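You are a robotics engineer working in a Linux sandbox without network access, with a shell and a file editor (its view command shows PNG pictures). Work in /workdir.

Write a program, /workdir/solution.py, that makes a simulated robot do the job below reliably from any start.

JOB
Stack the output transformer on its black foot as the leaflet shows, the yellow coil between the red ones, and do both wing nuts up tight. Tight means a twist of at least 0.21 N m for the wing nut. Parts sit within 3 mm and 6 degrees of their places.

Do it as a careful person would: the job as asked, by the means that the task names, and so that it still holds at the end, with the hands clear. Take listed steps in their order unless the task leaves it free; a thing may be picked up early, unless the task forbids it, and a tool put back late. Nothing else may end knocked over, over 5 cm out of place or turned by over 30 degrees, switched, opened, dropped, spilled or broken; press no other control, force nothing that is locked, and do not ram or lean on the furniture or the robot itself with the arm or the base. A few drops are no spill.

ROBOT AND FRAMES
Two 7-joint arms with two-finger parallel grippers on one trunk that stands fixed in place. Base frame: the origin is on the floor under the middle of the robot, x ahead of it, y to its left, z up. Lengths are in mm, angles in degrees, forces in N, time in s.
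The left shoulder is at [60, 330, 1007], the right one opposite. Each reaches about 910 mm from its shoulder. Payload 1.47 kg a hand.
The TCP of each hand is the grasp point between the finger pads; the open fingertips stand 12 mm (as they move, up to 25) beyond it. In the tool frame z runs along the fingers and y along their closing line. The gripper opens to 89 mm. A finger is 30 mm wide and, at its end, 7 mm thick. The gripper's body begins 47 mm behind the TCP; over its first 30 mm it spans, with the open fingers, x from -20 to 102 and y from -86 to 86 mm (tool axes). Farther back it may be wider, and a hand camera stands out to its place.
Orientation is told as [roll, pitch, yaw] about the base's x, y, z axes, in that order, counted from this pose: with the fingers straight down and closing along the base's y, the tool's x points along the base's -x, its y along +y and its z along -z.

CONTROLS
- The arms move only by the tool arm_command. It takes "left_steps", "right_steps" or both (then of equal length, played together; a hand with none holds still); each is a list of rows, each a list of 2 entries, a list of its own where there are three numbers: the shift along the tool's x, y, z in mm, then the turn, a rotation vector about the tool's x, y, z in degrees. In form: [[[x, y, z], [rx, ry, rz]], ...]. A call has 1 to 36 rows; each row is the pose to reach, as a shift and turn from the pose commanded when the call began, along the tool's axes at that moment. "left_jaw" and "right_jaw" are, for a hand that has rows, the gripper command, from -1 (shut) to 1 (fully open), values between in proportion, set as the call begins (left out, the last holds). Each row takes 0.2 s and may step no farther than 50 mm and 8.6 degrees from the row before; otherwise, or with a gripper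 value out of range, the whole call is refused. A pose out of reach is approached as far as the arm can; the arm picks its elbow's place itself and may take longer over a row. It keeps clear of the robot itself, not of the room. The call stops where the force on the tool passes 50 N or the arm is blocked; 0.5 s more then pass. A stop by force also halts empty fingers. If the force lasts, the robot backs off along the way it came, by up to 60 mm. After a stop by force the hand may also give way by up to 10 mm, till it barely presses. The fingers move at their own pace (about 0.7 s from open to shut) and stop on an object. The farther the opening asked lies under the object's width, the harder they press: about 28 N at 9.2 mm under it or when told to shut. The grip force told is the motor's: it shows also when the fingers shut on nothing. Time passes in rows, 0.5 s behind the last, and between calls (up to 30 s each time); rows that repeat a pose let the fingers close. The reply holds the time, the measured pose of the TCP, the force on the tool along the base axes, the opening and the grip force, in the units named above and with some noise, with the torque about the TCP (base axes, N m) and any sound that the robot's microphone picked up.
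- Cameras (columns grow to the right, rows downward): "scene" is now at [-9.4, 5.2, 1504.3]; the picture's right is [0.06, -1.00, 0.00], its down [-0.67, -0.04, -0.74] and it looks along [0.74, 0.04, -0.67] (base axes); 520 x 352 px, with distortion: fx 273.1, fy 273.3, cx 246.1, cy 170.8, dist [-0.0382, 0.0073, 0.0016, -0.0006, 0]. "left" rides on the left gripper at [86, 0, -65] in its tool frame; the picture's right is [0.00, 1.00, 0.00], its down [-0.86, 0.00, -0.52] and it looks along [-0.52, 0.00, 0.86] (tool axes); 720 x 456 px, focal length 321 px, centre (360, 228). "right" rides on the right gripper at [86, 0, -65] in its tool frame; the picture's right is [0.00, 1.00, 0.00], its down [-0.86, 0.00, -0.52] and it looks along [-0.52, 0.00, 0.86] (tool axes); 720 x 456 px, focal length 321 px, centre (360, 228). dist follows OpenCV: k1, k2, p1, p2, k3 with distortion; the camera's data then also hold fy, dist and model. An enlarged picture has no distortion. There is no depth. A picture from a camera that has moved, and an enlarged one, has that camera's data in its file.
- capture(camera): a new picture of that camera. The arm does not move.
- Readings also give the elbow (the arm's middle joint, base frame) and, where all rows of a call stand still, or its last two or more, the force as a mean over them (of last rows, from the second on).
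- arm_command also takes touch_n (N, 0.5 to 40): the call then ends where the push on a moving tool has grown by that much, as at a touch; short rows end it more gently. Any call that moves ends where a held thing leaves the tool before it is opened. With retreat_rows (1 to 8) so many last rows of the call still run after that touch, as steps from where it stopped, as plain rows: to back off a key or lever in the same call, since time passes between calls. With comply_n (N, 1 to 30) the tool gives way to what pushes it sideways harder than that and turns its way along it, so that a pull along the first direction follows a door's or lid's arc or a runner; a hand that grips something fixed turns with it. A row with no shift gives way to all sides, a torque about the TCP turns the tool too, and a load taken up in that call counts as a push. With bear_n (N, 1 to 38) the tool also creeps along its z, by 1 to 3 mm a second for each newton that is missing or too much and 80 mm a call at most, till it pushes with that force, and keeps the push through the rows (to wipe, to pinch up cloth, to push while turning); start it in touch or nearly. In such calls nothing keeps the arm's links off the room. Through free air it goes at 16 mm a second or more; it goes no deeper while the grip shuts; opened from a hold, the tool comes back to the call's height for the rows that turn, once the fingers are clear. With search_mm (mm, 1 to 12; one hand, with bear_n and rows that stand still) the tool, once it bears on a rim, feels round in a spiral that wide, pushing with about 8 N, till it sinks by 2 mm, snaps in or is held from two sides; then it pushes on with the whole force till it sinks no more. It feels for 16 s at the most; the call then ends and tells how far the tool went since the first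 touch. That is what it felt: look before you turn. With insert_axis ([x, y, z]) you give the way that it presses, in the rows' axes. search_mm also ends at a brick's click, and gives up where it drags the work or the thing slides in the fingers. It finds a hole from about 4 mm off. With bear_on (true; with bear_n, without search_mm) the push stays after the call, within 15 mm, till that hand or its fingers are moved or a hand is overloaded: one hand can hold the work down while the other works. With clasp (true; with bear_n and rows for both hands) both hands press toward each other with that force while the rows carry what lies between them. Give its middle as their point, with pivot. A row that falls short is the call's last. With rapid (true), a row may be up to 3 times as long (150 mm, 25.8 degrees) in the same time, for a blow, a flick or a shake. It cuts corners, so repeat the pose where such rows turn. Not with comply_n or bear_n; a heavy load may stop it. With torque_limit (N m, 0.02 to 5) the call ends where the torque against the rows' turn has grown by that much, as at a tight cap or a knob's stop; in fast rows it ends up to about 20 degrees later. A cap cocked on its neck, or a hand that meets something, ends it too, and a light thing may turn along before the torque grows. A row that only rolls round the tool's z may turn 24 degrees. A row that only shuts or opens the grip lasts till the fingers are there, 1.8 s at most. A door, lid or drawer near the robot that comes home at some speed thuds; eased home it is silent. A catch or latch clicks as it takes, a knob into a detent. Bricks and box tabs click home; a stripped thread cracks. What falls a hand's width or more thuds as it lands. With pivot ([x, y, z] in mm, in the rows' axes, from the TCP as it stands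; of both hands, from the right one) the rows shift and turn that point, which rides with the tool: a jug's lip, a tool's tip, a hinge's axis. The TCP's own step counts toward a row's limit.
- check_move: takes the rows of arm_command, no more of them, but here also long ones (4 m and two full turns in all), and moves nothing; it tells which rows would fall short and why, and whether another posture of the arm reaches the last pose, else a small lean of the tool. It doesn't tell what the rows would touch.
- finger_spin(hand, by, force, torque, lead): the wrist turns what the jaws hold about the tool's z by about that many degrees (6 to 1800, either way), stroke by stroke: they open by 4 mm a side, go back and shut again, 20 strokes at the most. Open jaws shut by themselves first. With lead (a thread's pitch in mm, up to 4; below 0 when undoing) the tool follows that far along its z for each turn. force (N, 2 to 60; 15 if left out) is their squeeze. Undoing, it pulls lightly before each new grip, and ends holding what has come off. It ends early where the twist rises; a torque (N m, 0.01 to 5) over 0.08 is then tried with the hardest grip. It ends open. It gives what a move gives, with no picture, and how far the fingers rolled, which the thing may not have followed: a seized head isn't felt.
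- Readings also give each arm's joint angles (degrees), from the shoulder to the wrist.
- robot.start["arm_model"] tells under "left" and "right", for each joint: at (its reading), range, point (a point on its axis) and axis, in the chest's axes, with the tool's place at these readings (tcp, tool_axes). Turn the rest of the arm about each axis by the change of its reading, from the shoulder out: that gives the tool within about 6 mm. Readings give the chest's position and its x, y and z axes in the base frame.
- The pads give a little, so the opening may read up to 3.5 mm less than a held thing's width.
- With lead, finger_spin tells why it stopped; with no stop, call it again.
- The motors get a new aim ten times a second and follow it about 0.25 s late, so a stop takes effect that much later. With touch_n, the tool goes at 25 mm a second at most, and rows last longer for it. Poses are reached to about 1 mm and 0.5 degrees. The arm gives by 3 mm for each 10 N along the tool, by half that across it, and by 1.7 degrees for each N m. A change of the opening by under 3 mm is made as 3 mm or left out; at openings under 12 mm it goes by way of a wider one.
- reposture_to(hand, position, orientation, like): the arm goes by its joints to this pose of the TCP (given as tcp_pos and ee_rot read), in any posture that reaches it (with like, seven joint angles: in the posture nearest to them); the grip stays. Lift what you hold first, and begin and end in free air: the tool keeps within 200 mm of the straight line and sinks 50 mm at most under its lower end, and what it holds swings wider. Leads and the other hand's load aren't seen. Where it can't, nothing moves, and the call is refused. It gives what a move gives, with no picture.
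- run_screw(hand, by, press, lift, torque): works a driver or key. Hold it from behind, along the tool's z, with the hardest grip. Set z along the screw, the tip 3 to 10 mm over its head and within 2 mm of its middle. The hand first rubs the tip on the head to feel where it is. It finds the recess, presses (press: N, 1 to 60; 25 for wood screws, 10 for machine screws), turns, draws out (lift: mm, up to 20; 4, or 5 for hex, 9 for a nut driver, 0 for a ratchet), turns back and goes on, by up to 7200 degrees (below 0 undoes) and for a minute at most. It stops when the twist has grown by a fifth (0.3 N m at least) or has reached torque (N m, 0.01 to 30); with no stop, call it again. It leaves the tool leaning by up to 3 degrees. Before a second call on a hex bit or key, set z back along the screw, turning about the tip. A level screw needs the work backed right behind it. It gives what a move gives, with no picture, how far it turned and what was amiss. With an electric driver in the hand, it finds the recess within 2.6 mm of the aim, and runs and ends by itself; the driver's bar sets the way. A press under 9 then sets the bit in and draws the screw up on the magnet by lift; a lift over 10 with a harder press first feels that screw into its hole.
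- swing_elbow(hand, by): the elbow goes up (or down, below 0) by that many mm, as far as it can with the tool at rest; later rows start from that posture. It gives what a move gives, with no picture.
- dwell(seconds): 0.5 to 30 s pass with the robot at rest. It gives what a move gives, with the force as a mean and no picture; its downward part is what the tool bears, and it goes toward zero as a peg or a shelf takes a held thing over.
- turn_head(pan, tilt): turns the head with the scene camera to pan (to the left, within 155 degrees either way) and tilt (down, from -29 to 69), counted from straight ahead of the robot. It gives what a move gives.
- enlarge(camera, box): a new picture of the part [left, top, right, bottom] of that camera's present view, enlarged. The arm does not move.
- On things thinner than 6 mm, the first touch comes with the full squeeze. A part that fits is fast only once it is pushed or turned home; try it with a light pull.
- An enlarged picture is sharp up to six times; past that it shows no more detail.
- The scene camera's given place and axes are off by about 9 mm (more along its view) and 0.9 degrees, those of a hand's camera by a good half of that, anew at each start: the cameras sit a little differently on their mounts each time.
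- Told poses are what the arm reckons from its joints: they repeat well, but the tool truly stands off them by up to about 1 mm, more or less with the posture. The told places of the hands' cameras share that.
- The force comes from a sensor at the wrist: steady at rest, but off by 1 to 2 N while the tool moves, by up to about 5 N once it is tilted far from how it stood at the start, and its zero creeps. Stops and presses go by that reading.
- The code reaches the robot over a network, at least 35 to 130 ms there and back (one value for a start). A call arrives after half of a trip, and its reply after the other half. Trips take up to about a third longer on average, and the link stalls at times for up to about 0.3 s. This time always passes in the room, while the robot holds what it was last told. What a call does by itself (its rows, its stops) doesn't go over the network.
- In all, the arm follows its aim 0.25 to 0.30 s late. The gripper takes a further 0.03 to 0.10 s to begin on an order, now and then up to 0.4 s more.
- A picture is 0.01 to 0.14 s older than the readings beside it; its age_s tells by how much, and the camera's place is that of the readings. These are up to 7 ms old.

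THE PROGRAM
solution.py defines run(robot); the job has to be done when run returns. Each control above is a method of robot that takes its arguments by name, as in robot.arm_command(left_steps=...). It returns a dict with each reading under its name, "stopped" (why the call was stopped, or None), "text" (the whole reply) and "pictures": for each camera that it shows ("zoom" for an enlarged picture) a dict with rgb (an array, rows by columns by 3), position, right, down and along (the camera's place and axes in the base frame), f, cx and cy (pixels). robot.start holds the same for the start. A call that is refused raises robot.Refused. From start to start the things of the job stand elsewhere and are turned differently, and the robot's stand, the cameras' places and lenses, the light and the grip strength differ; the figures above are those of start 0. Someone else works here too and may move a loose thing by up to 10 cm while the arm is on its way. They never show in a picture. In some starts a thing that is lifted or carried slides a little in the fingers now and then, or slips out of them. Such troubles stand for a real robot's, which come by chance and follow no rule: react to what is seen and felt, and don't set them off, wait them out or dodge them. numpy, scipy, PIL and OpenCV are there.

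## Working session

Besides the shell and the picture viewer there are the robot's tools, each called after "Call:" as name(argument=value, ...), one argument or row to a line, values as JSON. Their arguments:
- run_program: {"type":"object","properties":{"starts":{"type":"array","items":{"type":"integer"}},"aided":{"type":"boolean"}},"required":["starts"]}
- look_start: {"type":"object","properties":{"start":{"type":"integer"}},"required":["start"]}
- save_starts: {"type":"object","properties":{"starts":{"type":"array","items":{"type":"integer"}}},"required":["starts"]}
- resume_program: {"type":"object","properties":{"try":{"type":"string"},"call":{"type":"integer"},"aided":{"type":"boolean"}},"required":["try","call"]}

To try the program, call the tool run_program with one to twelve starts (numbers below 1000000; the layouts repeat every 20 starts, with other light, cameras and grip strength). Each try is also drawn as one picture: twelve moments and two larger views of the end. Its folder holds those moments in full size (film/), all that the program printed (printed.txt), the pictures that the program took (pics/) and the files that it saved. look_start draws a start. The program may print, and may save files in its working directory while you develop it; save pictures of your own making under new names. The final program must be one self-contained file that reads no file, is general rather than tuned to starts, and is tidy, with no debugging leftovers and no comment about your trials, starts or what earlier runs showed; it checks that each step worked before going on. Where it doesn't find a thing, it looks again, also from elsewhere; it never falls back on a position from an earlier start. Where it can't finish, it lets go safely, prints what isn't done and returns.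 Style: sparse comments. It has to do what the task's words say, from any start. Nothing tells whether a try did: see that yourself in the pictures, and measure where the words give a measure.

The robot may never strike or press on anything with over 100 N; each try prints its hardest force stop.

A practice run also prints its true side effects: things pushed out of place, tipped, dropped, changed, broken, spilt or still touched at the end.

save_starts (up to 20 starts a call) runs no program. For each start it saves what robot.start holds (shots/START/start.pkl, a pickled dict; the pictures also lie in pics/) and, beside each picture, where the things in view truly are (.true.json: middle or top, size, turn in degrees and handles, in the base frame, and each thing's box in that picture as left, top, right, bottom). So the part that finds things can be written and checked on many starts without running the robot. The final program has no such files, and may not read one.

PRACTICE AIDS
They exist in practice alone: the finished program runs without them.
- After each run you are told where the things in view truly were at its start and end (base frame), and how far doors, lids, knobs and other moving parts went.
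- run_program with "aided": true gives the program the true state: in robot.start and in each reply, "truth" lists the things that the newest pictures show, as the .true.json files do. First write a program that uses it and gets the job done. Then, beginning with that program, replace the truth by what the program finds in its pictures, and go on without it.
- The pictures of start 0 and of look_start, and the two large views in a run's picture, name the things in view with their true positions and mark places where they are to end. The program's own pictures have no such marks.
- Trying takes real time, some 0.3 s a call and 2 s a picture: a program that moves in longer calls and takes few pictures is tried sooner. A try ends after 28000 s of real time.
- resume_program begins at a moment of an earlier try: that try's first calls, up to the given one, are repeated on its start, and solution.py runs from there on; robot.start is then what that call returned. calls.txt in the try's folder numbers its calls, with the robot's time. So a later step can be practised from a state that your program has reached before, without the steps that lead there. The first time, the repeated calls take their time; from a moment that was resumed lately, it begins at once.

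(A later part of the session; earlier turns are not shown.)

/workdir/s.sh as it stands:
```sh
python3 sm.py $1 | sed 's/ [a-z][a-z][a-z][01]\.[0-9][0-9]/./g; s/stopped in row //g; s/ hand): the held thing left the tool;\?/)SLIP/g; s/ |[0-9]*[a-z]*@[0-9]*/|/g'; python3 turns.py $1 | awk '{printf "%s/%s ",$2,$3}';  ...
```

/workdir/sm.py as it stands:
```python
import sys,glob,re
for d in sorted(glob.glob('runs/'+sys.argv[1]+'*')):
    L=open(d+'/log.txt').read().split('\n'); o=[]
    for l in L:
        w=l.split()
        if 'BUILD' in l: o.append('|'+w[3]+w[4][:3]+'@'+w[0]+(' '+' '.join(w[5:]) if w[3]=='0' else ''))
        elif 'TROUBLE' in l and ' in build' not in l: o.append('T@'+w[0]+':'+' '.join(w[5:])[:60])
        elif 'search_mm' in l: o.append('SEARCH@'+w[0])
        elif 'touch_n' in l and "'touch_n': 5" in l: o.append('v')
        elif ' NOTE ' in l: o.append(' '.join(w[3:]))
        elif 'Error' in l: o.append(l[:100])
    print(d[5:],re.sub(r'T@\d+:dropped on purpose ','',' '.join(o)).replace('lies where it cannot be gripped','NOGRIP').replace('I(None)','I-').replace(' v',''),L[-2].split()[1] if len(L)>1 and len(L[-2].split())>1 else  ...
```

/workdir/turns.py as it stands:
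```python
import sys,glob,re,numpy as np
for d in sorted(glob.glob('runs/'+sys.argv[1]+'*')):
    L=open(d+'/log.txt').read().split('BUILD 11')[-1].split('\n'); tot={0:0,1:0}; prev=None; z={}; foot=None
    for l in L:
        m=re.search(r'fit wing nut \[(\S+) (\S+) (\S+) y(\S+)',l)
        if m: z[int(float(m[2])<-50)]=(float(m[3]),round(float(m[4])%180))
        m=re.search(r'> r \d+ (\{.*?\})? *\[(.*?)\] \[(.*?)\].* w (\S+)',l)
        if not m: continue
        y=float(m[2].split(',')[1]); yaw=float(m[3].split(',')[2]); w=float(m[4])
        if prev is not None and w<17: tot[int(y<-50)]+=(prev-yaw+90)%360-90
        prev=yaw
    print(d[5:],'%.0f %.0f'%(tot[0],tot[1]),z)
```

Call:
run_program(
  starts=[141,209,325,331,335,352,359,87,93,152,153,154],
)

```text
start 141: the program ran to its end; ended at 789 s after 452 calls; force stops 0; side effects: none; picture: runs/061_start141/film.png
truly, at the start (base frame, mm): three-legged iron core middle [756.0, 170.0, 782.0], turned -90.0 degrees; red coil middle [706.0, 305.0, 763.0], turned -90.0 degrees; yellow coil middle [788.0, 305.0, 763.0], turned -90.0 degrees; red coil middle [624.0, 305.0, 763.0], turned -90.0 degrees; iron bar middle [656.0, 170.0, 771.0], turned -90.0 degrees; steel clamp channel middle [711.0, -260.0, 768.0], turned -90.0 degrees; terminal strip middle [781.0, -260.0, 770.0], turned -90.0 degrees; white collar middle [641.0, -230.0, 764.0], turned -90.0 degrees; white collar middle [641.0, -290.0, 764.0], turned -90.0 degrees; wing nut middle [691.0, -410.0, 766.0], turned -20.0 degrees; wing nut middle [771.0, -410.0, 766.0], turned 10.0 degrees; folded teal t-shirt middle [707.0, -633.0, 774.0], turned -89.0 degrees; transformer foot middle [696.0, -50.0, 808.0], turned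 -90.0 degrees; folded teal t-shirt middle [713.0, -628.0, 754.0], turned -91.0 degrees; transformer board middle [686.0, -50.0, 758.0], turned -90.0 degrees
truly, at the end (base frame, mm): three-legged iron core middle [696.0, -51.0, 786.0], turned -90.0 degrees; red coil middle [696.0, -51.0, 780.0], turned -90.0 degrees; yellow coil middle [696.0, -51.0, 792.0], turned -90.0 degrees; red coil middle [697.0, -51.0, 804.0], turned 90.0 degrees; iron bar middle [696.0, -50.0, 818.0], turned -91.0 degrees; steel clamp channel middle [696.0, -51.0, 821.0], turned -91.0 degrees; terminal strip middle [696.0, -50.0, 846.0], turned -90.0 degrees; white collar middle [696.0, 4.0, 834.0], turned -60.0 degrees; wing nut middle [696.0, 4.0, 854.0], turned -29.0 degrees; teal t-shirt middle [684.0, 491.0, 789.0], its own corners (two of the hem, then the upper outer ends) [[692.0, 398.0, 748.0], [665.0, 502.0, 747.0], [813.0, 411.0, 757.0], [624.0, 422.0, 746.0]], the middle of its top edge [716.0, 602.0, 750.0], 12% lying open; folded teal t-shirt middle [707.0, -633.0, 774.0], turned -89.0 degrees; folded teal t-shirt middle [713.0, -628.0, 754.0], turned -91.0 degrees; transformer foot middle [696.0, -50.0, 808.0], turned -91.0 degrees; transformer board middle [686.0, -50.0, 758.0], turned -90.0 degrees

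start 209: the program ran to its end; ended at 721 s after 430 calls; force stops 0; side effects: none; picture: runs/061_start209/film.png
truly, at the start (base frame, mm): three-legged iron core middle [756.0, 170.0, 782.0], turned -90.0 degrees; red coil middle [706.0, 305.0, 763.0], turned -90.0 degrees; yellow coil middle [788.0, 305.0, 763.0], turned -90.0 degrees; red coil middle [624.0, 305.0, 763.0], turned -90.0 degrees; iron bar middle [656.0, 170.0, 771.0], turned -90.0 degrees; steel clamp channel middle [711.0, -260.0, 768.0], turned -90.0 degrees; terminal strip middle [781.0, -260.0, 770.0], turned -90.0 degrees; white collar middle [641.0, -230.0, 764.0], turned -90.0 degrees; white collar middle [641.0, -290.0, 764.0], turned -90.0 degrees; wing nut middle [771.0, -410.0, 766.0], turned 10.0 degrees; transformer foot middle [696.0, -50.0, 808.0], turned -90.0 degrees; transformer board middle [686.0, -50.0, 758.0], turned -90.0 degrees
truly, at the end (base frame, mm): three-legged iron core middle [696.0, -50.0, 786.0], turned -90.0 degrees; red coil middle [696.0, -51.0, 780.0], turned -90.0 degrees; yellow coil middle [697.0, -51.0, 792.0], turned -90.0 degrees; red coil middle [697.0, -51.0, 804.0], turned -90.0 degrees; iron bar middle [696.0, -51.0, 818.0], turned -91.0 degrees; steel clamp channel middle [697.0, -50.0, 821.0], turned -91.0 degrees; terminal strip middle [697.0, -50.0, 846.0], turned -90.0 degrees; white collar middle [697.0, 4.0, 834.0], turned -60.0 degrees; wing nut middle [696.0, 4.0, 854.0], turned -55.0 degrees; teal t-shirt middle [684.0, 491.0, 789.0], its own corners (two of the hem, then the upper outer ends) [[692.0, 398.0, 748.0], [665.0, 502.0, 747.0], [813.0, 411.0, 757.0], [624.0, 422.0, 746.0]], the middle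 of its top edge [716.0, 602.0, 750.0], 12% lying open; folded teal t-shirt middle [707.0, -633.0, 774.0], turned -89.0 degrees; folded teal t-shirt middle [713.0, -628.0, 754.0], turned -91.0 degrees; transformer foot middle [696.0, -50.0, 808.0], turned -91.0 degrees; transformer board middle [686.0, -50.0, 758.0], turned -90.0 degrees

start 325: the program ran to its end; ended at 725 s after 426 calls; force stops 0; side effects: none; picture: runs/061_start325/film.png
truly, at the start (base frame, mm): three-legged iron core middle [756.0, 170.0, 782.0], turned -90.0 degrees; red coil middle [706.0, 305.0, 763.0], turned -90.0 degrees; yellow coil middle [788.0, 305.0, 763.0], turned -90.0 degrees; red coil middle [624.0, 305.0, 763.0], turned -90.0 degrees; iron bar middle [656.0, 170.0, 771.0], turned -90.0 degrees; steel clamp channel middle [711.0, -260.0, 768.0], turned -90.0 degrees; terminal strip middle [781.0, -260.0, 770.0], turned -90.0 degrees; white collar middle [641.0, -230.0, 764.0], turned -90.0 degrees; white collar middle [641.0, -290.0, 764.0], turned -90.0 degrees; wing nut middle [691.0, -410.0, 766.0], turned -20.0 degrees; wing nut middle [771.0, -410.0, 766.0], turned 10.0 degrees; folded teal t-shirt middle [707.0, -632.0, 774.0], turned -89.0 degrees; folded teal t-shirt middle [713.0, -628.0, 754.0], turned -91.0 degrees; transformer foot middle [696.0, -50.0, 808.0], turned -90.0 degrees; transformer board middle [686.0, -50.0, 758.0], turned -90.0 degrees
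truly, at the end (base frame, mm): three-legged iron core middle [697.0, -50.0, 786.0], turned -91.0 degrees; red coil middle [697.0, -51.0, 804.0], turned -91.0 degrees; yellow coil middle [697.0, -51.0, 792.0], turned -90.0 degrees; red coil middle [696.0, -51.0, 780.0], turned -91.0 degrees; iron bar middle [696.0, -50.0, 818.0], turned -91.0 degrees; steel clamp channel middle [697.0, -50.0, 821.0], turned -91.0 degrees; terminal strip middle [696.0, -50.0, 846.0], turned -90.0 degrees; white collar middle [697.0, 4.0, 834.0], turned -60.0 degrees; wing nut middle [697.0, 4.0, 854.0], turned -29.0 degrees; teal t-shirt middle [683.0, 492.0, 789.0], its own corners (two of the hem, then the upper outer ends) [[692.0, 398.0, 748.0], [664.0, 502.0, 747.0], [812.0, 411.0, 757.0], [624.0, 423.0, 746.0]], the middle of its top edge [716.0, 602.0, 750.0], 12% lying open; folded teal t-shirt middle [707.0, -632.0, 774.0], turned -89.0 degrees; folded teal t-shirt middle [713.0, -628.0, 754.0], turned -91.0 degrees; transformer foot middle [696.0, -50.0, 808.0], turned -91.0 degrees; transformer board middle [686.0, -50.0, 758.0], turned -90.0 degrees

start 331: the program ran to its end; ended at 734 s after 431 calls; force stops 0; side effects: none; picture: runs/061_start331/film.png
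truly, at the start (base frame, mm): three-legged iron core middle [756.0, 170.0, 782.0], turned -90.0 degrees; red coil middle [706.0, 305.0, 763.0], turned -90.0 degrees; yellow coil middle [788.0, 305.0, 763.0], turned -90.0 degrees; red coil middle [624.0, 305.0, 763.0], turned -90.0 degrees; iron bar middle [656.0, 170.0, 771.0], turned -90.0 degrees; steel clamp channel middle [711.0, -260.0, 768.0], turned -90.0 degrees; terminal strip middle [781.0, -260.0, 770.0], turned -90.0 degrees; white collar middle [641.0, -230.0, 764.0], turned -90.0 degrees; white collar middle [641.0, -290.0, 764.0], turned -90.0 degrees; wing nut middle [691.0, -410.0, 766.0], turned -20.0 degrees; wing nut middle [771.0, -410.0, 766.0], turned 10.0 degrees
truly, at the end (base frame, mm): three-legged iron core middle [696.0, -50.0, 786.0], turned -91.0 degrees; red coil middle [697.0, -50.0, 804.0], turned -91.0 degrees; yellow coil middle [697.0, -50.0, 792.0], turned -91.0 degrees; red coil middle [697.0, -51.0, 780.0], turned -91.0 degrees; iron bar middle [696.0, -50.0, 818.0], turned -91.0 degrees; steel clamp channel middle [697.0, -49.0, 821.0], turned -91.0 degrees; terminal strip middle [697.0, -50.0, 846.0], turned -91.0 degrees; wing nut middle [697.0, 4.0, 854.0], turned -27.0 degrees; teal t-shirt middle [684.0, 491.0, 789.0], its own corners (two of the hem, then the upper outer ends) [[692.0, 398.0, 748.0], [665.0, 502.0, 747.0], [813.0, 411.0, 757.0], [624.0, 422.0, 746.0]], the middle of its top edge [716.0, 602.0, 750.0], 12% lying open; folded teal t-shirt middle [707.0, -633.0, 774.0], turned -89.0 degrees; folded teal t-shirt middle [713.0, -628.0, 754.0], turned -91.0 degrees; transformer foot middle [696.0, -50.0, 808.0], turned -91.0 degrees; transformer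 board middle [686.0, -50.0, 758.0], turned -90.0 degrees

start 335: the program ran to its end; ended at 831 s after 483 calls; force stops 0; side effects: none; picture: runs/061_start335/film.png
truly, at the start (base frame, mm): three-legged iron core middle [756.0, 170.0, 782.0], turned -90.0 degrees; red coil middle [706.0, 305.0, 763.0], turned -90.0 degrees; yellow coil middle [788.0, 305.0, 763.0], turned -90.0 degrees; red coil middle [624.0, 305.0, 763.0], turned -90.0 degrees; iron bar middle [656.0, 170.0, 771.0], turned -90.0 degrees; steel clamp channel middle [711.0, -260.0, 768.0], turned -90.0 degrees; terminal strip middle [781.0, -260.0, 770.0], turned -90.0 degrees; white collar middle [641.0, -230.0, 764.0], turned -90.0 degrees; white collar middle [641.0, -290.0, 764.0], turned -90.0 degrees; wing nut middle [691.0, -410.0, 766.0], turned -20.0 degrees; wing nut middle [771.0, -410.0, 766.0], turned 10.0 degrees; teal t-shirt middle [684.0, 491.0, 789.0], its own corners (two of the hem, then the upper outer ends) [[692.0, 398.0, 748.0], [665.0, 502.0, 747.0], [813.0, 411.0, 757.0], [624.0, 422.0, 746.0]], the middle of its top edge [716.0, 602.0, 750.0], 12% lying open
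truly, at the end (base frame, mm): three-legged iron core middle [696.0, -51.0, 786.0], turned -91.0 degrees; red coil middle [696.0, -51.0, 804.0], turned -91.0 degrees; yellow coil middle [696.0, -51.0, 792.0], turned -90.0 degrees; red coil middle [696.0, -51.0, 780.0], turned -91.0 degrees; iron bar middle [696.0, -50.0, 818.0], turned -90.0 degrees; steel clamp channel middle [696.0, -51.0, 821.0], turned -90.0 degrees; terminal strip middle [696.0, -50.0, 846.0], turned -90.0 degrees; white collar middle [697.0, 3.0, 834.0], turned -60.0 degrees; wing nut middle [696.0, 4.0, 854.0], turned 93.0 degrees; teal t-shirt middle [684.0, 491.0, 789.0], its own corners (two of the hem, then the upper outer ends) [[692.0, 398.0, 748.0], [665.0, 502.0, 747.0], [813.0, 411.0, 757.0], [624.0, 422.0, 746.0]], the middle of its top edge [716.0, 602.0, 750.0], 12% lying open; folded teal t-shirt middle [707.0, -633.0, 774.0], turned -89.0 degrees; folded teal t-shirt middle [713.0, -628.0, 754.0], turned -91.0 degrees; transformer foot middle [696.0, -50.0, 808.0], turned -90.0 degrees; transformer board middle [686.0, -50.0, 758.0], turned -90.0 degrees

start 352: the program ran to its end; ended at 939 s after 534 calls; force stops 0; side effects: none; picture: runs/061_start352/film.png
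truly, at the start (base frame, mm): three-legged iron core middle [756.0, 170.0, 782.0], turned -90.0 degrees; red coil middle [706.0, 305.0, 763.0], turned -90.0 degrees; yellow coil middle [788.0, 305.0, 763.0], turned -90.0 degrees; red coil middle [624.0, 305.0, 763.0], turned -90.0 degrees; iron bar middle [656.0, 170.0, 771.0], turned -90.0 degrees; steel clamp channel middle [711.0, -260.0, 768.0], turned -90.0 degrees; terminal strip middle [781.0, -260.0, 770.0], turned -90.0 degrees; white collar middle [641.0, -230.0, 764.0], turned -90.0 degrees; white collar middle [641.0, -290.0, 764.0], turned -90.0 degrees; wing nut middle [771.0, -410.0, 766.0], turned 10.0 degrees; teal t-shirt middle [684.0, 491.0, 789.0], its own corners (two of the hem, then the upper outer ends) [[692.0, 398.0, 748.0], [665.0, 502.0, 747.0], [813.0, 411.0, 757.0], [624.0, 422.0, 746.0]], the middle of its top edge [716.0, 602.0, 750.0], 12% lying open
truly, at the end (base frame, mm): three-legged iron core middle [695.0, -50.0, 786.0], turned -91.0 degrees; red coil middle [696.0, -50.0, 780.0], turned -90.0 degrees; yellow coil middle [696.0, -50.0, 792.0], turned -90.0 degrees; red coil middle [696.0, -51.0, 804.0], turned -91.0 degrees; iron bar middle [695.0, -50.0, 818.0], turned -91.0 degrees; steel clamp channel middle [695.0, -50.0, 821.0], turned -91.0 degrees; terminal strip middle [696.0, -50.0, 846.0], turned -90.0 degrees; white collar middle [696.0, 4.0, 834.0], turned -38.0 degrees; wing nut middle [695.0, -104.0, 854.0], turned -82.0 degrees; teal t-shirt middle [684.0, 491.0, 789.0], its own corners (two of the hem, then the upper outer ends) [[692.0, 398.0, 748.0], [665.0, 502.0, 747.0], [813.0, 411.0, 757.0], [624.0, 422.0, 746.0]], the middle of its top edge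 [716.0, 602.0, 750.0], 12% lying open; folded teal t-shirt middle [707.0, -633.0, 774.0], turned -89.0 degrees; folded teal t-shirt middle [713.0, -628.0, 754.0], turned -91.0 degrees; transformer foot middle [695.0, -50.0, 808.0], turned -90.0 degrees; transformer board middle [686.0, -50.0, 758.0], turned -90.0 degrees

start 359: the program ran to its end; ended at 779 s after 458 calls; force stops 0; side effects: none; picture: runs/061_start359/film.png
truly, at the start (base frame, mm): three-legged iron core middle [756.0, 170.0, 782.0], turned -90.0 degrees; red coil middle [706.0, 305.0, 763.0], turned -90.0 degrees; yellow coil middle [788.0, 305.0, 763.0], turned -90.0 degrees; red coil middle [624.0, 305.0, 763.0], turned -90.0 degrees; iron bar middle [656.0, 170.0, 771.0], turned -90.0 degrees; steel clamp channel middle [711.0, -260.0, 768.0], turned -90.0 degrees; terminal strip middle [781.0, -260.0, 770.0], turned -90.0 degrees; white collar middle [641.0, -230.0, 764.0], turned -90.0 degrees; white collar middle [641.0, -290.0, 764.0], turned -90.0 degrees; transformer foot middle [696.0, -50.0, 808.0], turned -90.0 degrees; transformer board middle [686.0, -50.0, 758.0], turned -90.0 degrees
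truly, at the end (base frame, mm): three-legged iron core middle [696.0, -51.0, 786.0], turned -91.0 degrees; red coil middle [696.0, -52.0, 804.0], turned -90.0 degrees; yellow coil middle [696.0, -52.0, 792.0], turned -90.0 degrees; red coil middle [696.0, -52.0, 780.0], turned -91.0 degrees; iron bar middle [696.0, -51.0, 818.0], turned -91.0 degrees; steel clamp channel middle [696.0, -51.0, 821.0], turned -91.0 degrees; terminal strip middle [696.0, -51.0, 846.0], turned -90.0 degrees; white collar middle [697.0, 4.0, 834.0], turned -60.0 degrees; wing nut middle [695.0, -105.0, 854.0], turned -65.0 degrees; wing nut middle [696.0, 3.0, 854.0], turned -30.0 degrees; teal t-shirt middle [684.0, 491.0, 789.0], its own corners (two of the hem, then the upper outer ends) [[692.0, 398.0, 748.0], [665.0, 502.0, 747.0], [813.0, 411.0, 757.0], [624.0, 422.0, 746.0]], the middle of its top edge [716.0, 602.0, 750.0], 12% lying open; folded teal t-shirt middle [707.0, -633.0, 774.0], turned -89.0 degrees; folded teal t-shirt middle [713.0, -628.0, 754.0], turned -91.0 degrees; transformer foot middle [696.0, -51.0, 808.0], turned -91.0 degrees; transformer board middle [686.0, -50.0, 758.0], turned -90.0 degrees

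start 87: the program ran to its end; ended at 853 s after 472 calls; force stops 0; side effects: none; picture: runs/061_start87/film.png
truly, at the start (base frame, mm): three-legged iron core middle [756.0, 170.0, 782.0], turned -90.0 degrees; red coil middle [706.0, 305.0, 763.0], turned -90.0 degrees; yellow coil middle [788.0, 305.0, 763.0], turned -90.0 degrees; red coil middle [624.0, 305.0, 763.0], turned -90.0 degrees; iron bar middle [656.0, 170.0, 771.0], turned -90.0 degrees; steel clamp channel middle [711.0, -260.0, 768.0], turned -90.0 degrees; terminal strip middle [781.0, -260.0, 770.0], turned -90.0 degrees; white collar middle [641.0, -230.0, 764.0], turned -90.0 degrees; white collar middle [641.0, -290.0, 764.0], turned -90.0 degrees; wing nut middle [691.0, -410.0, 766.0], turned -20.0 degrees; transformer foot middle [696.0, -50.0, 808.0], turned -90.0 degrees; transformer board middle [686.0, -50.0, 758.0], turned -90.0 degrees
truly, at the end (base frame, mm): three-legged iron core middle [696.0, -51.0, 786.0], turned -91.0 degrees; red coil middle [697.0, -51.0, 780.0], turned -91.0 degrees; yellow coil middle [697.0, -51.0, 792.0], turned -90.0 degrees; red coil middle [697.0, -51.0, 804.0], turned -90.0 degrees; iron bar middle [697.0, -50.0, 818.0], turned -91.0 degrees; steel clamp channel middle [697.0, -51.0, 821.0], turned -91.0 degrees; terminal strip middle [697.0, -50.0, 846.0], turned -91.0 degrees; wing nut middle [697.0, 4.0, 854.0], turned -28.0 degrees; teal t-shirt middle [684.0, 491.0, 789.0], its own corners (two of the hem, then the upper outer ends) [[692.0, 398.0, 748.0], [665.0, 502.0, 747.0], [813.0, 411.0, 757.0], [624.0, 422.0, 746.0]], the middle of its top edge [716.0, 602.0, 750.0], 12% lying open; folded teal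 t-shirt middle [707.0, -633.0, 774.0], turned -89.0 degrees; folded teal t-shirt middle [713.0, -628.0, 754.0], turned -91.0 degrees; transformer foot middle [696.0, -50.0, 808.0], turned -91.0 degrees; transformer board middle [686.0, -50.0, 758.0], turned -90.0 degrees

start 93: the program ran to its end; ended at 727 s after 423 calls; force stops 0; side effects: none; picture: runs/061_start93/film.png
truly, at the start (base frame, mm): three-legged iron core middle [756.0, 170.0, 782.0], turned -90.0 degrees; red coil middle [706.0, 305.0, 763.0], turned -90.0 degrees; yellow coil middle [788.0, 305.0, 763.0], turned -90.0 degrees; red coil middle [624.0, 305.0, 763.0], turned -90.0 degrees; iron bar middle [656.0, 170.0, 771.0], turned -90.0 degrees; steel clamp channel middle [711.0, -260.0, 768.0], turned -90.0 degrees; terminal strip middle [781.0, -260.0, 770.0], turned -90.0 degrees; white collar middle [641.0, -230.0, 764.0], turned -90.0 degrees; white collar middle [641.0, -290.0, 764.0], turned -90.0 degrees; wing nut middle [691.0, -410.0, 766.0], turned -20.0 degrees; wing nut middle [771.0, -410.0, 766.0], turned 10.0 degrees
truly, at the end (base frame, mm): three-legged iron core middle [696.0, -50.0, 786.0], turned -91.0 degrees; red coil middle [696.0, -50.0, 780.0], turned -91.0 degrees; yellow coil middle [696.0, -50.0, 792.0], turned -90.0 degrees; red coil middle [696.0, -50.0, 804.0], turned -90.0 degrees; iron bar middle [697.0, -50.0, 818.0], turned -90.0 degrees; steel clamp channel middle [697.0, -50.0, 821.0], turned -91.0 degrees; terminal strip middle [696.0, -50.0, 846.0], turned -90.0 degrees; white collar middle [697.0, 4.0, 834.0], turned -61.0 degrees; wing nut middle [696.0, 4.0, 854.0], turned -29.0 degrees; teal t-shirt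 middle [684.0, 491.0, 789.0], its own corners (two of the hem, then the upper outer ends) [[692.0, 398.0, 748.0], [665.0, 502.0, 747.0], [813.0, 411.0, 757.0], [624.0, 422.0, 746.0]], the middle of its top edge [716.0, 602.0, 750.0], 12% lying open; folded teal t-shirt middle [707.0, -633.0, 774.0], turned -89.0 degrees; folded teal t-shirt middle [713.0, -628.0, 754.0], turned -91.0 degrees; transformer foot middle [696.0, -50.0, 808.0], turned -91.0 degrees; transformer board middle [686.0, -50.0, 758.0], turned -90.0 degrees

start 152: the program ran to its end; ended at 781 s after 450 calls; force stops 0; side effects: none; picture: runs/061_start152/film.png
truly, at the start (base frame, mm): three-legged iron core middle [756.0, 170.0, 782.0], turned -90.0 degrees; red coil middle [706.0, 305.0, 763.0], turned -90.0 degrees; yellow coil middle [788.0, 305.0, 763.0], turned -90.0 degrees; red coil middle [624.0, 305.0, 763.0], turned -90.0 degrees; iron bar middle [656.0, 170.0, 771.0], turned -90.0 degrees; steel clamp channel middle [711.0, -260.0, 768.0], turned -90.0 degrees; terminal strip middle [781.0, -260.0, 770.0], turned -90.0 degrees; white collar middle [641.0, -230.0, 764.0], turned -90.0 degrees; white collar middle [641.0, -290.0, 764.0], turned -90.0 degrees; wing nut middle [771.0, -410.0, 766.0], turned 10.0 degrees
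truly, at the end (base frame, mm): three-legged iron core middle [696.0, -51.0, 786.0], turned -90.0 degrees; red coil middle [696.0, -50.0, 780.0], turned -90.0 degrees; yellow coil middle [696.0, -51.0, 792.0], turned -90.0 degrees; red coil middle [697.0, -51.0, 804.0], turned -90.0 degrees; iron bar middle [696.0, -50.0, 818.0], turned -91.0 degrees; steel clamp channel middle [697.0, -51.0, 821.0], turned -91.0 degrees; terminal strip middle [697.0, -50.0, 846.0], turned -91.0 degrees; wing nut middle [697.0, 4.0, 854.0], turned -29.0 degrees; teal t-shirt middle [684.0, 491.0, 789.0], its own corners (two of the hem, then the upper outer ends) [[692.0, 398.0, 748.0], [665.0, 502.0, 747.0], [813.0, 411.0, 757.0], [624.0, 422.0, 746.0]], the middle of its top edge [716.0, 602.0, 750.0], 12% lying open; folded teal t-shirt middle [707.0, -633.0, 774.0], turned -89.0 degrees; folded teal t-shirt middle [713.0, -628.0, 754.0], turned -91.0 degrees; transformer foot middle [696.0, -50.0, 808.0], turned -91.0 degrees; transformer board middle [686.0, -50.0, 758.0], turned -90.0 degrees

start 153: the program ran to its end; ended at 718 s after 422 calls; force stops 0; side effects: none; picture: runs/061_start153/film.png
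truly, at the start (base frame, mm): three-legged iron core middle [756.0, 170.0, 782.0], turned -90.0 degrees; red coil middle [706.0, 305.0, 763.0], turned -90.0 degrees; yellow coil middle [788.0, 305.0, 763.0], turned -90.0 degrees; red coil middle [624.0, 305.0, 763.0], turned -90.0 degrees; iron bar middle [656.0, 170.0, 771.0], turned -90.0 degrees; steel clamp channel middle [711.0, -260.0, 768.0], turned -90.0 degrees; terminal strip middle [781.0, -260.0, 770.0], turned -90.0 degrees; white collar middle [641.0, -230.0, 764.0], turned -90.0 degrees; white collar middle [641.0, -290.0, 764.0], turned -90.0 degrees; wing nut middle [691.0, -410.0, 766.0], turned -20.0 degrees; wing nut middle [771.0, -410.0, 766.0], turned 10.0 degrees
truly, at the end (base frame, mm): three-legged iron core middle [696.0, -50.0, 786.0], turned -91.0 degrees; red coil middle [697.0, -50.0, 780.0], turned -91.0 degrees; yellow coil middle [697.0, -51.0, 792.0], turned -90.0 degrees; red coil middle [697.0, -51.0, 804.0], turned -91.0 degrees; iron bar middle [696.0, -50.0, 818.0], turned -91.0 degrees; steel clamp channel middle [696.0, -50.0, 821.0], turned -91.0 degrees; terminal strip middle [696.0, -50.0, 846.0], turned -90.0 degrees; wing nut middle [697.0, 4.0, 854.0], turned -27.0 degrees; teal t-shirt middle [684.0, 491.0, 789.0], its own corners (two of the hem, then the upper outer ends) [[692.0, 398.0, 748.0], [665.0, 502.0, 747.0], [813.0, 411.0, 757.0], [624.0, 422.0, 746.0]], the middle of its top edge [716.0, 602.0, 750.0], 12% lying open; folded teal t-shirt middle [707.0, -633.0, 774.0], turned -89.0 degrees; folded teal t-shirt middle [713.0, -628.0, 754.0], turned -91.0 degrees; transformer foot middle [696.0, -50.0, 808.0], turned -91.0 degrees; transformer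 board middle [686.0, -50.0, 758.0], turned -90.0 degrees

start 154: the program ran to its end; ended at 756 s after 425 calls; force stops 0; side effects: none; picture: runs/061_start154/film.png
truly, at the start (base frame, mm): three-legged iron core middle [756.0, 170.0, 782.0], turned -90.0 degrees; red coil middle [706.0, 305.0, 763.0], turned -90.0 degrees; yellow coil middle [788.0, 305.0, 763.0], turned -90.0 degrees; red coil middle [624.0, 305.0, 763.0], turned -90.0 degrees; iron bar middle [656.0, 170.0, 771.0], turned -90.0 degrees; steel clamp channel middle [711.0, -260.0, 768.0], turned -90.0 degrees; terminal strip middle [781.0, -260.0, 770.0], turned -90.0 degrees; white collar middle [641.0, -230.0, 764.0], turned -90.0 degrees; white collar middle [641.0, -290.0, 764.0], turned -90.0 degrees; wing nut middle [691.0, -410.0, 766.0], turned -20.0 degrees; wing nut middle [771.0, -410.0, 766.0], turned 10.0 degrees; transformer foot middle [696.0, -50.0, 808.0], turned -90.0 degrees; transformer board middle [686.0, -50.0, 758.0], turned -90.0 degrees
truly, at the end (base frame, mm): three-legged iron core middle [697.0, -50.0, 786.0], turned -91.0 degrees; red coil middle [697.0, -49.0, 780.0], turned -91.0 degrees; yellow coil middle [697.0, -50.0, 792.0], turned -91.0 degrees; red coil middle [697.0, -50.0, 804.0], turned -90.0 degrees; iron bar middle [696.0, -50.0, 818.0], turned -91.0 degrees; steel clamp channel middle [696.0, -50.0, 821.0], turned -91.0 degrees; terminal strip middle [697.0, -50.0, 846.0], turned -91.0 degrees; white collar middle [696.0, -104.0, 834.0], turned -61.0 degrees; wing nut middle [697.0, 4.0, 854.0], turned -28.0 degrees; wing nut middle [695.0, -104.0, 854.0], turned -57.0 degrees; teal t-shirt middle [684.0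, 491.0, 789.0], its own corners (two of the hem, then the upper outer ends) [[692.0, 398.0, 748.0], [665.0, 502.0, 747.0], [813.0, 411.0, 757.0], [624.0, 422.0, 746.0]], the middle of its top edge [716.0, 602.0, 750.0], 12% lying open; folded teal t-shirt middle [707.0, -633.0, 774.0], turned -89.0 degrees; folded teal t-shirt middle [713.0, -628.0, 754.0], turned -91.0 degrees; transformer foot middle [696.0, -50.0, 808.0], turned -91.0 degrees; transformer board middle [686.0, -50.0, 758.0], turned -90.0 degrees
```

```bash
cd /workdir; cat src/*.py > final_v7.txt; ./s.sh 061 | cut -c1-420; echo; grep -H felt runs/061*/log.txt | sed 's/runs.061_//; s/.log.txt:[0-9]* [0-9]*s *//; s/ lens.*//' | paste - - | cut -c1-190; grep "fit wing nut" runs/061_start335/log.txt | cut -c1-100 | head -16
```

```text
061_start141 v|.............||| T@75:the red coil is not where it was I(0.96,1)|| SEARCH@130||||| T@201:20 (right)SLIP I(0.95,1)| R R t t t t T T T 789s
061_start152 v|.............|| PUT I(0.96,0)||||||||| R R t t t t T T T 781s
061_start153 v|...........|||||| SEARCH@129||||| R R t t t t T T T 718s
061_start154 v|............|||||| SEARCH@131|||| SEARCH@191| R R t t t t T T T 755s
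061_start209 v|...........|||||||||| SEARCH@194| R R t t t t T T T 721s
061_start325 v|...........|||||| SEARCH@129| SEARCH@144|||| R R t t t t T T T 725s
061_start331 v|...........|||||| SEARCH@134||||| R R t t t t T T T 734s
061_start335 v|............||||| SEARCH@122|| SEARCH@151|| T@177:30 (right)SLIP I(0.95,0)| T@219:4 (right)SLIP I(0.93,1) SEARCH@242| R R t t t t T T T 831s
061_start352 v|...........| SEARCH@59| SEARCH@79 SEARCH@80 SEARCH@88||||||||| R R t t t t T T R t t T T T 939s
061_start359 v|..............||||| SEARCH@120|| SEARCH@149||| SEARCH@195| R R t t t t T t T T T 779s
061_start87 v|...........|| T@59:the yellow coil is not where it was I(0.98,0)||| T@122:5 (right)SLIP I(0.93,26) PUT I(0.92,0) SEARCH@164| SEARCH@179||||| R R t t t t T T T 853s
061_start93 v|...........||||||||||| R R t t t t T T T 727s
2316/2318 2316/2328 2316/2326 2319/2326 2340/2329 2315/2311 2313/2317 2316/2328 3009/2396 2338/2339 2321/2329 2319/2314 

start141felt 756.9 right mount [-2.29  0.1   4.47] bias [0.05 0.64 0.06]	start141felt 757.4 left mount [0.27 0.04 0.48] bias [0.05 0.68 0.14]
start152felt 756.9 right mount [ 0.37 -0.18  0.16] bias [-0.37  0.87  0.16]	start152felt 756.8 left mount [0.17 0.14 0.53] bias [-0.4   0.88  0.28]
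start153felt 756.9 right mount [ 0.31 -0.    0.  ] bias [ 0.03  0.69 -0.1 ]	start153felt 756.7 left mount [1.   0.03 0.95] bias [-0.2   0.93 -0.16]
start154felt 756.7 right mount [-0.07 -0.06  0.74] bias [-0.27  0.6  -0.16]	start154felt 757.0 left mount [-1.75 -0.08  3.84] bias [-0.47  0.63 -0.22]
start209felt 757.3 right mount [ 2.18 -0.15  1.21] bias [ 0.49 -0.52  0.01]	start209felt 756.5 left mount [ 0.25 -0.15  0.35] bias [ 0.59 -0.54  0.15]
start325felt 756.8 right mount [0.38 0.01 0.16] bias [-1.01  0.05 -0.07]	start325felt 756.8 left mount [-2.23 -0.01  4.77] bias [-0.98  0.01  0.15]
start331felt 757.3 right mount [ 3.5  -0.21  1.85] bias [ 0.66 -0.36 -0.09]	start331felt 756.5 left mount [0.2  0.01 0.44] bias [ 0.64 -0.31  0.06]
start335felt 757.9 right mount [ 2.93 -0.02  1.52] bias [-0.08 -0.5  -0.11]	start335felt 757.3 left mount [ 0.22 -0.03  0.6 ] bias [-0.31 -0.77 -0.11]
start352felt 756.8 right mount [-0.8  -0.05  2.38] bias [ 0.45 -1.18 -0.02]	start352felt 758.2 left mount [ 0.27 -0.1   0.6 ] bias [-0.02 -0.92 -0.13]
start359felt 756.0 right mount [0.25 0.03 0.06] bias [-0.94 -0.22 -0.19]	start359felt 756.7 left mount [-1.22 -0.02  3.13] bias [-1.23 -0.    0.07]
start87felt 757.3 right mount [0.3  0.12 0.18] bias [-0.5   0.14  0.24]	start87felt 757.0 left mount [-1.31  0.18  2.95] bias [-0.8   0.27  0.2 ]
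start93felt 756.0 right mount [ 0.38 -0.02  0.23] bias [ 0.89  0.3  -0.18]	start93felt 756.4 left mount [-1.82 -0.04  4.42] bias [ 0.79  0.13 -0.09]
172 331s      fit wing nut [770.8 -411.3 758.2 y-170.2 t0.0] 0.84 z172
195 382s      fit wing nut [584.9 -98.6 758.6 y-139.0 t0.0] 0.88 z195
201 395s      fit wing nut [697.6 3.5 874.5 y150.4 t0.2] 0.83 z201
201 395s      fit wing nut [696.2 4.3 872.7 y150.3 t1.0] 0.86 z201
207 403s      fit wing nut [696.3 3.6 852.1 y150.1 t0.0] 0.85 z207
214 414s      fit wing nut [691.0 -411.0 758.1 y159.2 t0.0] 0.89 z214
232 448s      fit wing nut [691.7 -411.6 759.2 y0.2 t0.0] 0.85 z232
239 464s      fit wing nut [696.0 -104.8 875.2 y-149.0 t0.2] 0.75 z239
239 464s      fit wing nut [694.2 -105.7 872.9 y-149.2 t0.1] 0.88 z239
246 475s      fit wing nut [696.3 -105.1 852.4 y-149.3 t0.1] 0.87 z246
248 476s      fit wing nut [696.3 -105.2 852.0 y-149.3 t0.1] 0.90 z248
300 563s      fit wing nut [696.0 3.0 852.7 y150.2 t0.0] 0.90 z300
356 654s      fit wing nut [696.0 3.0 847.8 y-105.1 t0.0] 0.85 z356
364 675s      fit wing nut [696.1 -105.1 847.4 y136.5 t0.0] 0.90 z364
372 694s      fit wing nut [696.0 3.1 847.1 y133.8 t0.1] 0.91 z372
400 728s      fit wing nut [696.1 -105.3 846.0 y-166.0 t0.1] 0.92 z400
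```

```bash
cd /workdir && ls && cat mk.sh && wc -l src/*.py && ls runs | tail -15
```

```text
ba.pkl
ba.py
base.py
bite.py
dev.py
dump.py
e1.py
ex.py
fin.py
final_v1.txt
final_v4.txt
final_v6.txt
final_v7.txt
kin.py
lens.pkl
lib.py
log.txt
mk.sh
models.py
mont.py
mounts.pkl
mv.py
ov.pkl
ov.py
patch_drop.py
patch_mess.py
patch_side.py
patch_tq.py
pics
rect.py
runs
s.sh
shots
sm.py
solution.py
src
src_v1
src_v2
src_v3
st.py
start0
sv.pkl
sv.py
t.py
t10.py
t11.pkl
t11.py
t12.py
t12a.txt
t12b.txt
t13.py
t14.py
t2.py
t3.py
t4.py
t5.py
t6.py
t7.py
t8.py
t9.py
tq.py
turns.py
vis.py
zo.py
zs.py
#!/bin/bash
# ./mk.sh final | ./mk.sh [runs/xxx/stateNNN.pkl] ; optional patch.py appended in dev builds
cd /workdir
if [ "$1" = final ]; then cat src/*.py > solution.py; exit; fi
cat src/*.py > solution.py
[ -f patch.py ] && cat patch.py >> solution.py
cat dev.py >> solution.py
if [ -n "$1" ]; then python3 -c "
import sys,re
print('STATE =',repr(open('$1','rb').read())); print('FROM =',int(re.findall(r'state(\d+)','$1')[0]))" >> solution.py; else echo "STATE = None" >> solution.py; fi
  171 src/1_geo.py
  169 src/2_parts.py
  358 src/3_see.py
  207 src/4_hand.py
  309 src/5_bench.py
  504 src/6_job.py
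 1718 total
056_start141
056_start142
056_start146
061_start141
061_start152
061_start153
061_start154
061_start209
061_start325
061_start331
061_start335
061_start352
061_start359
061_start87
061_start93
```

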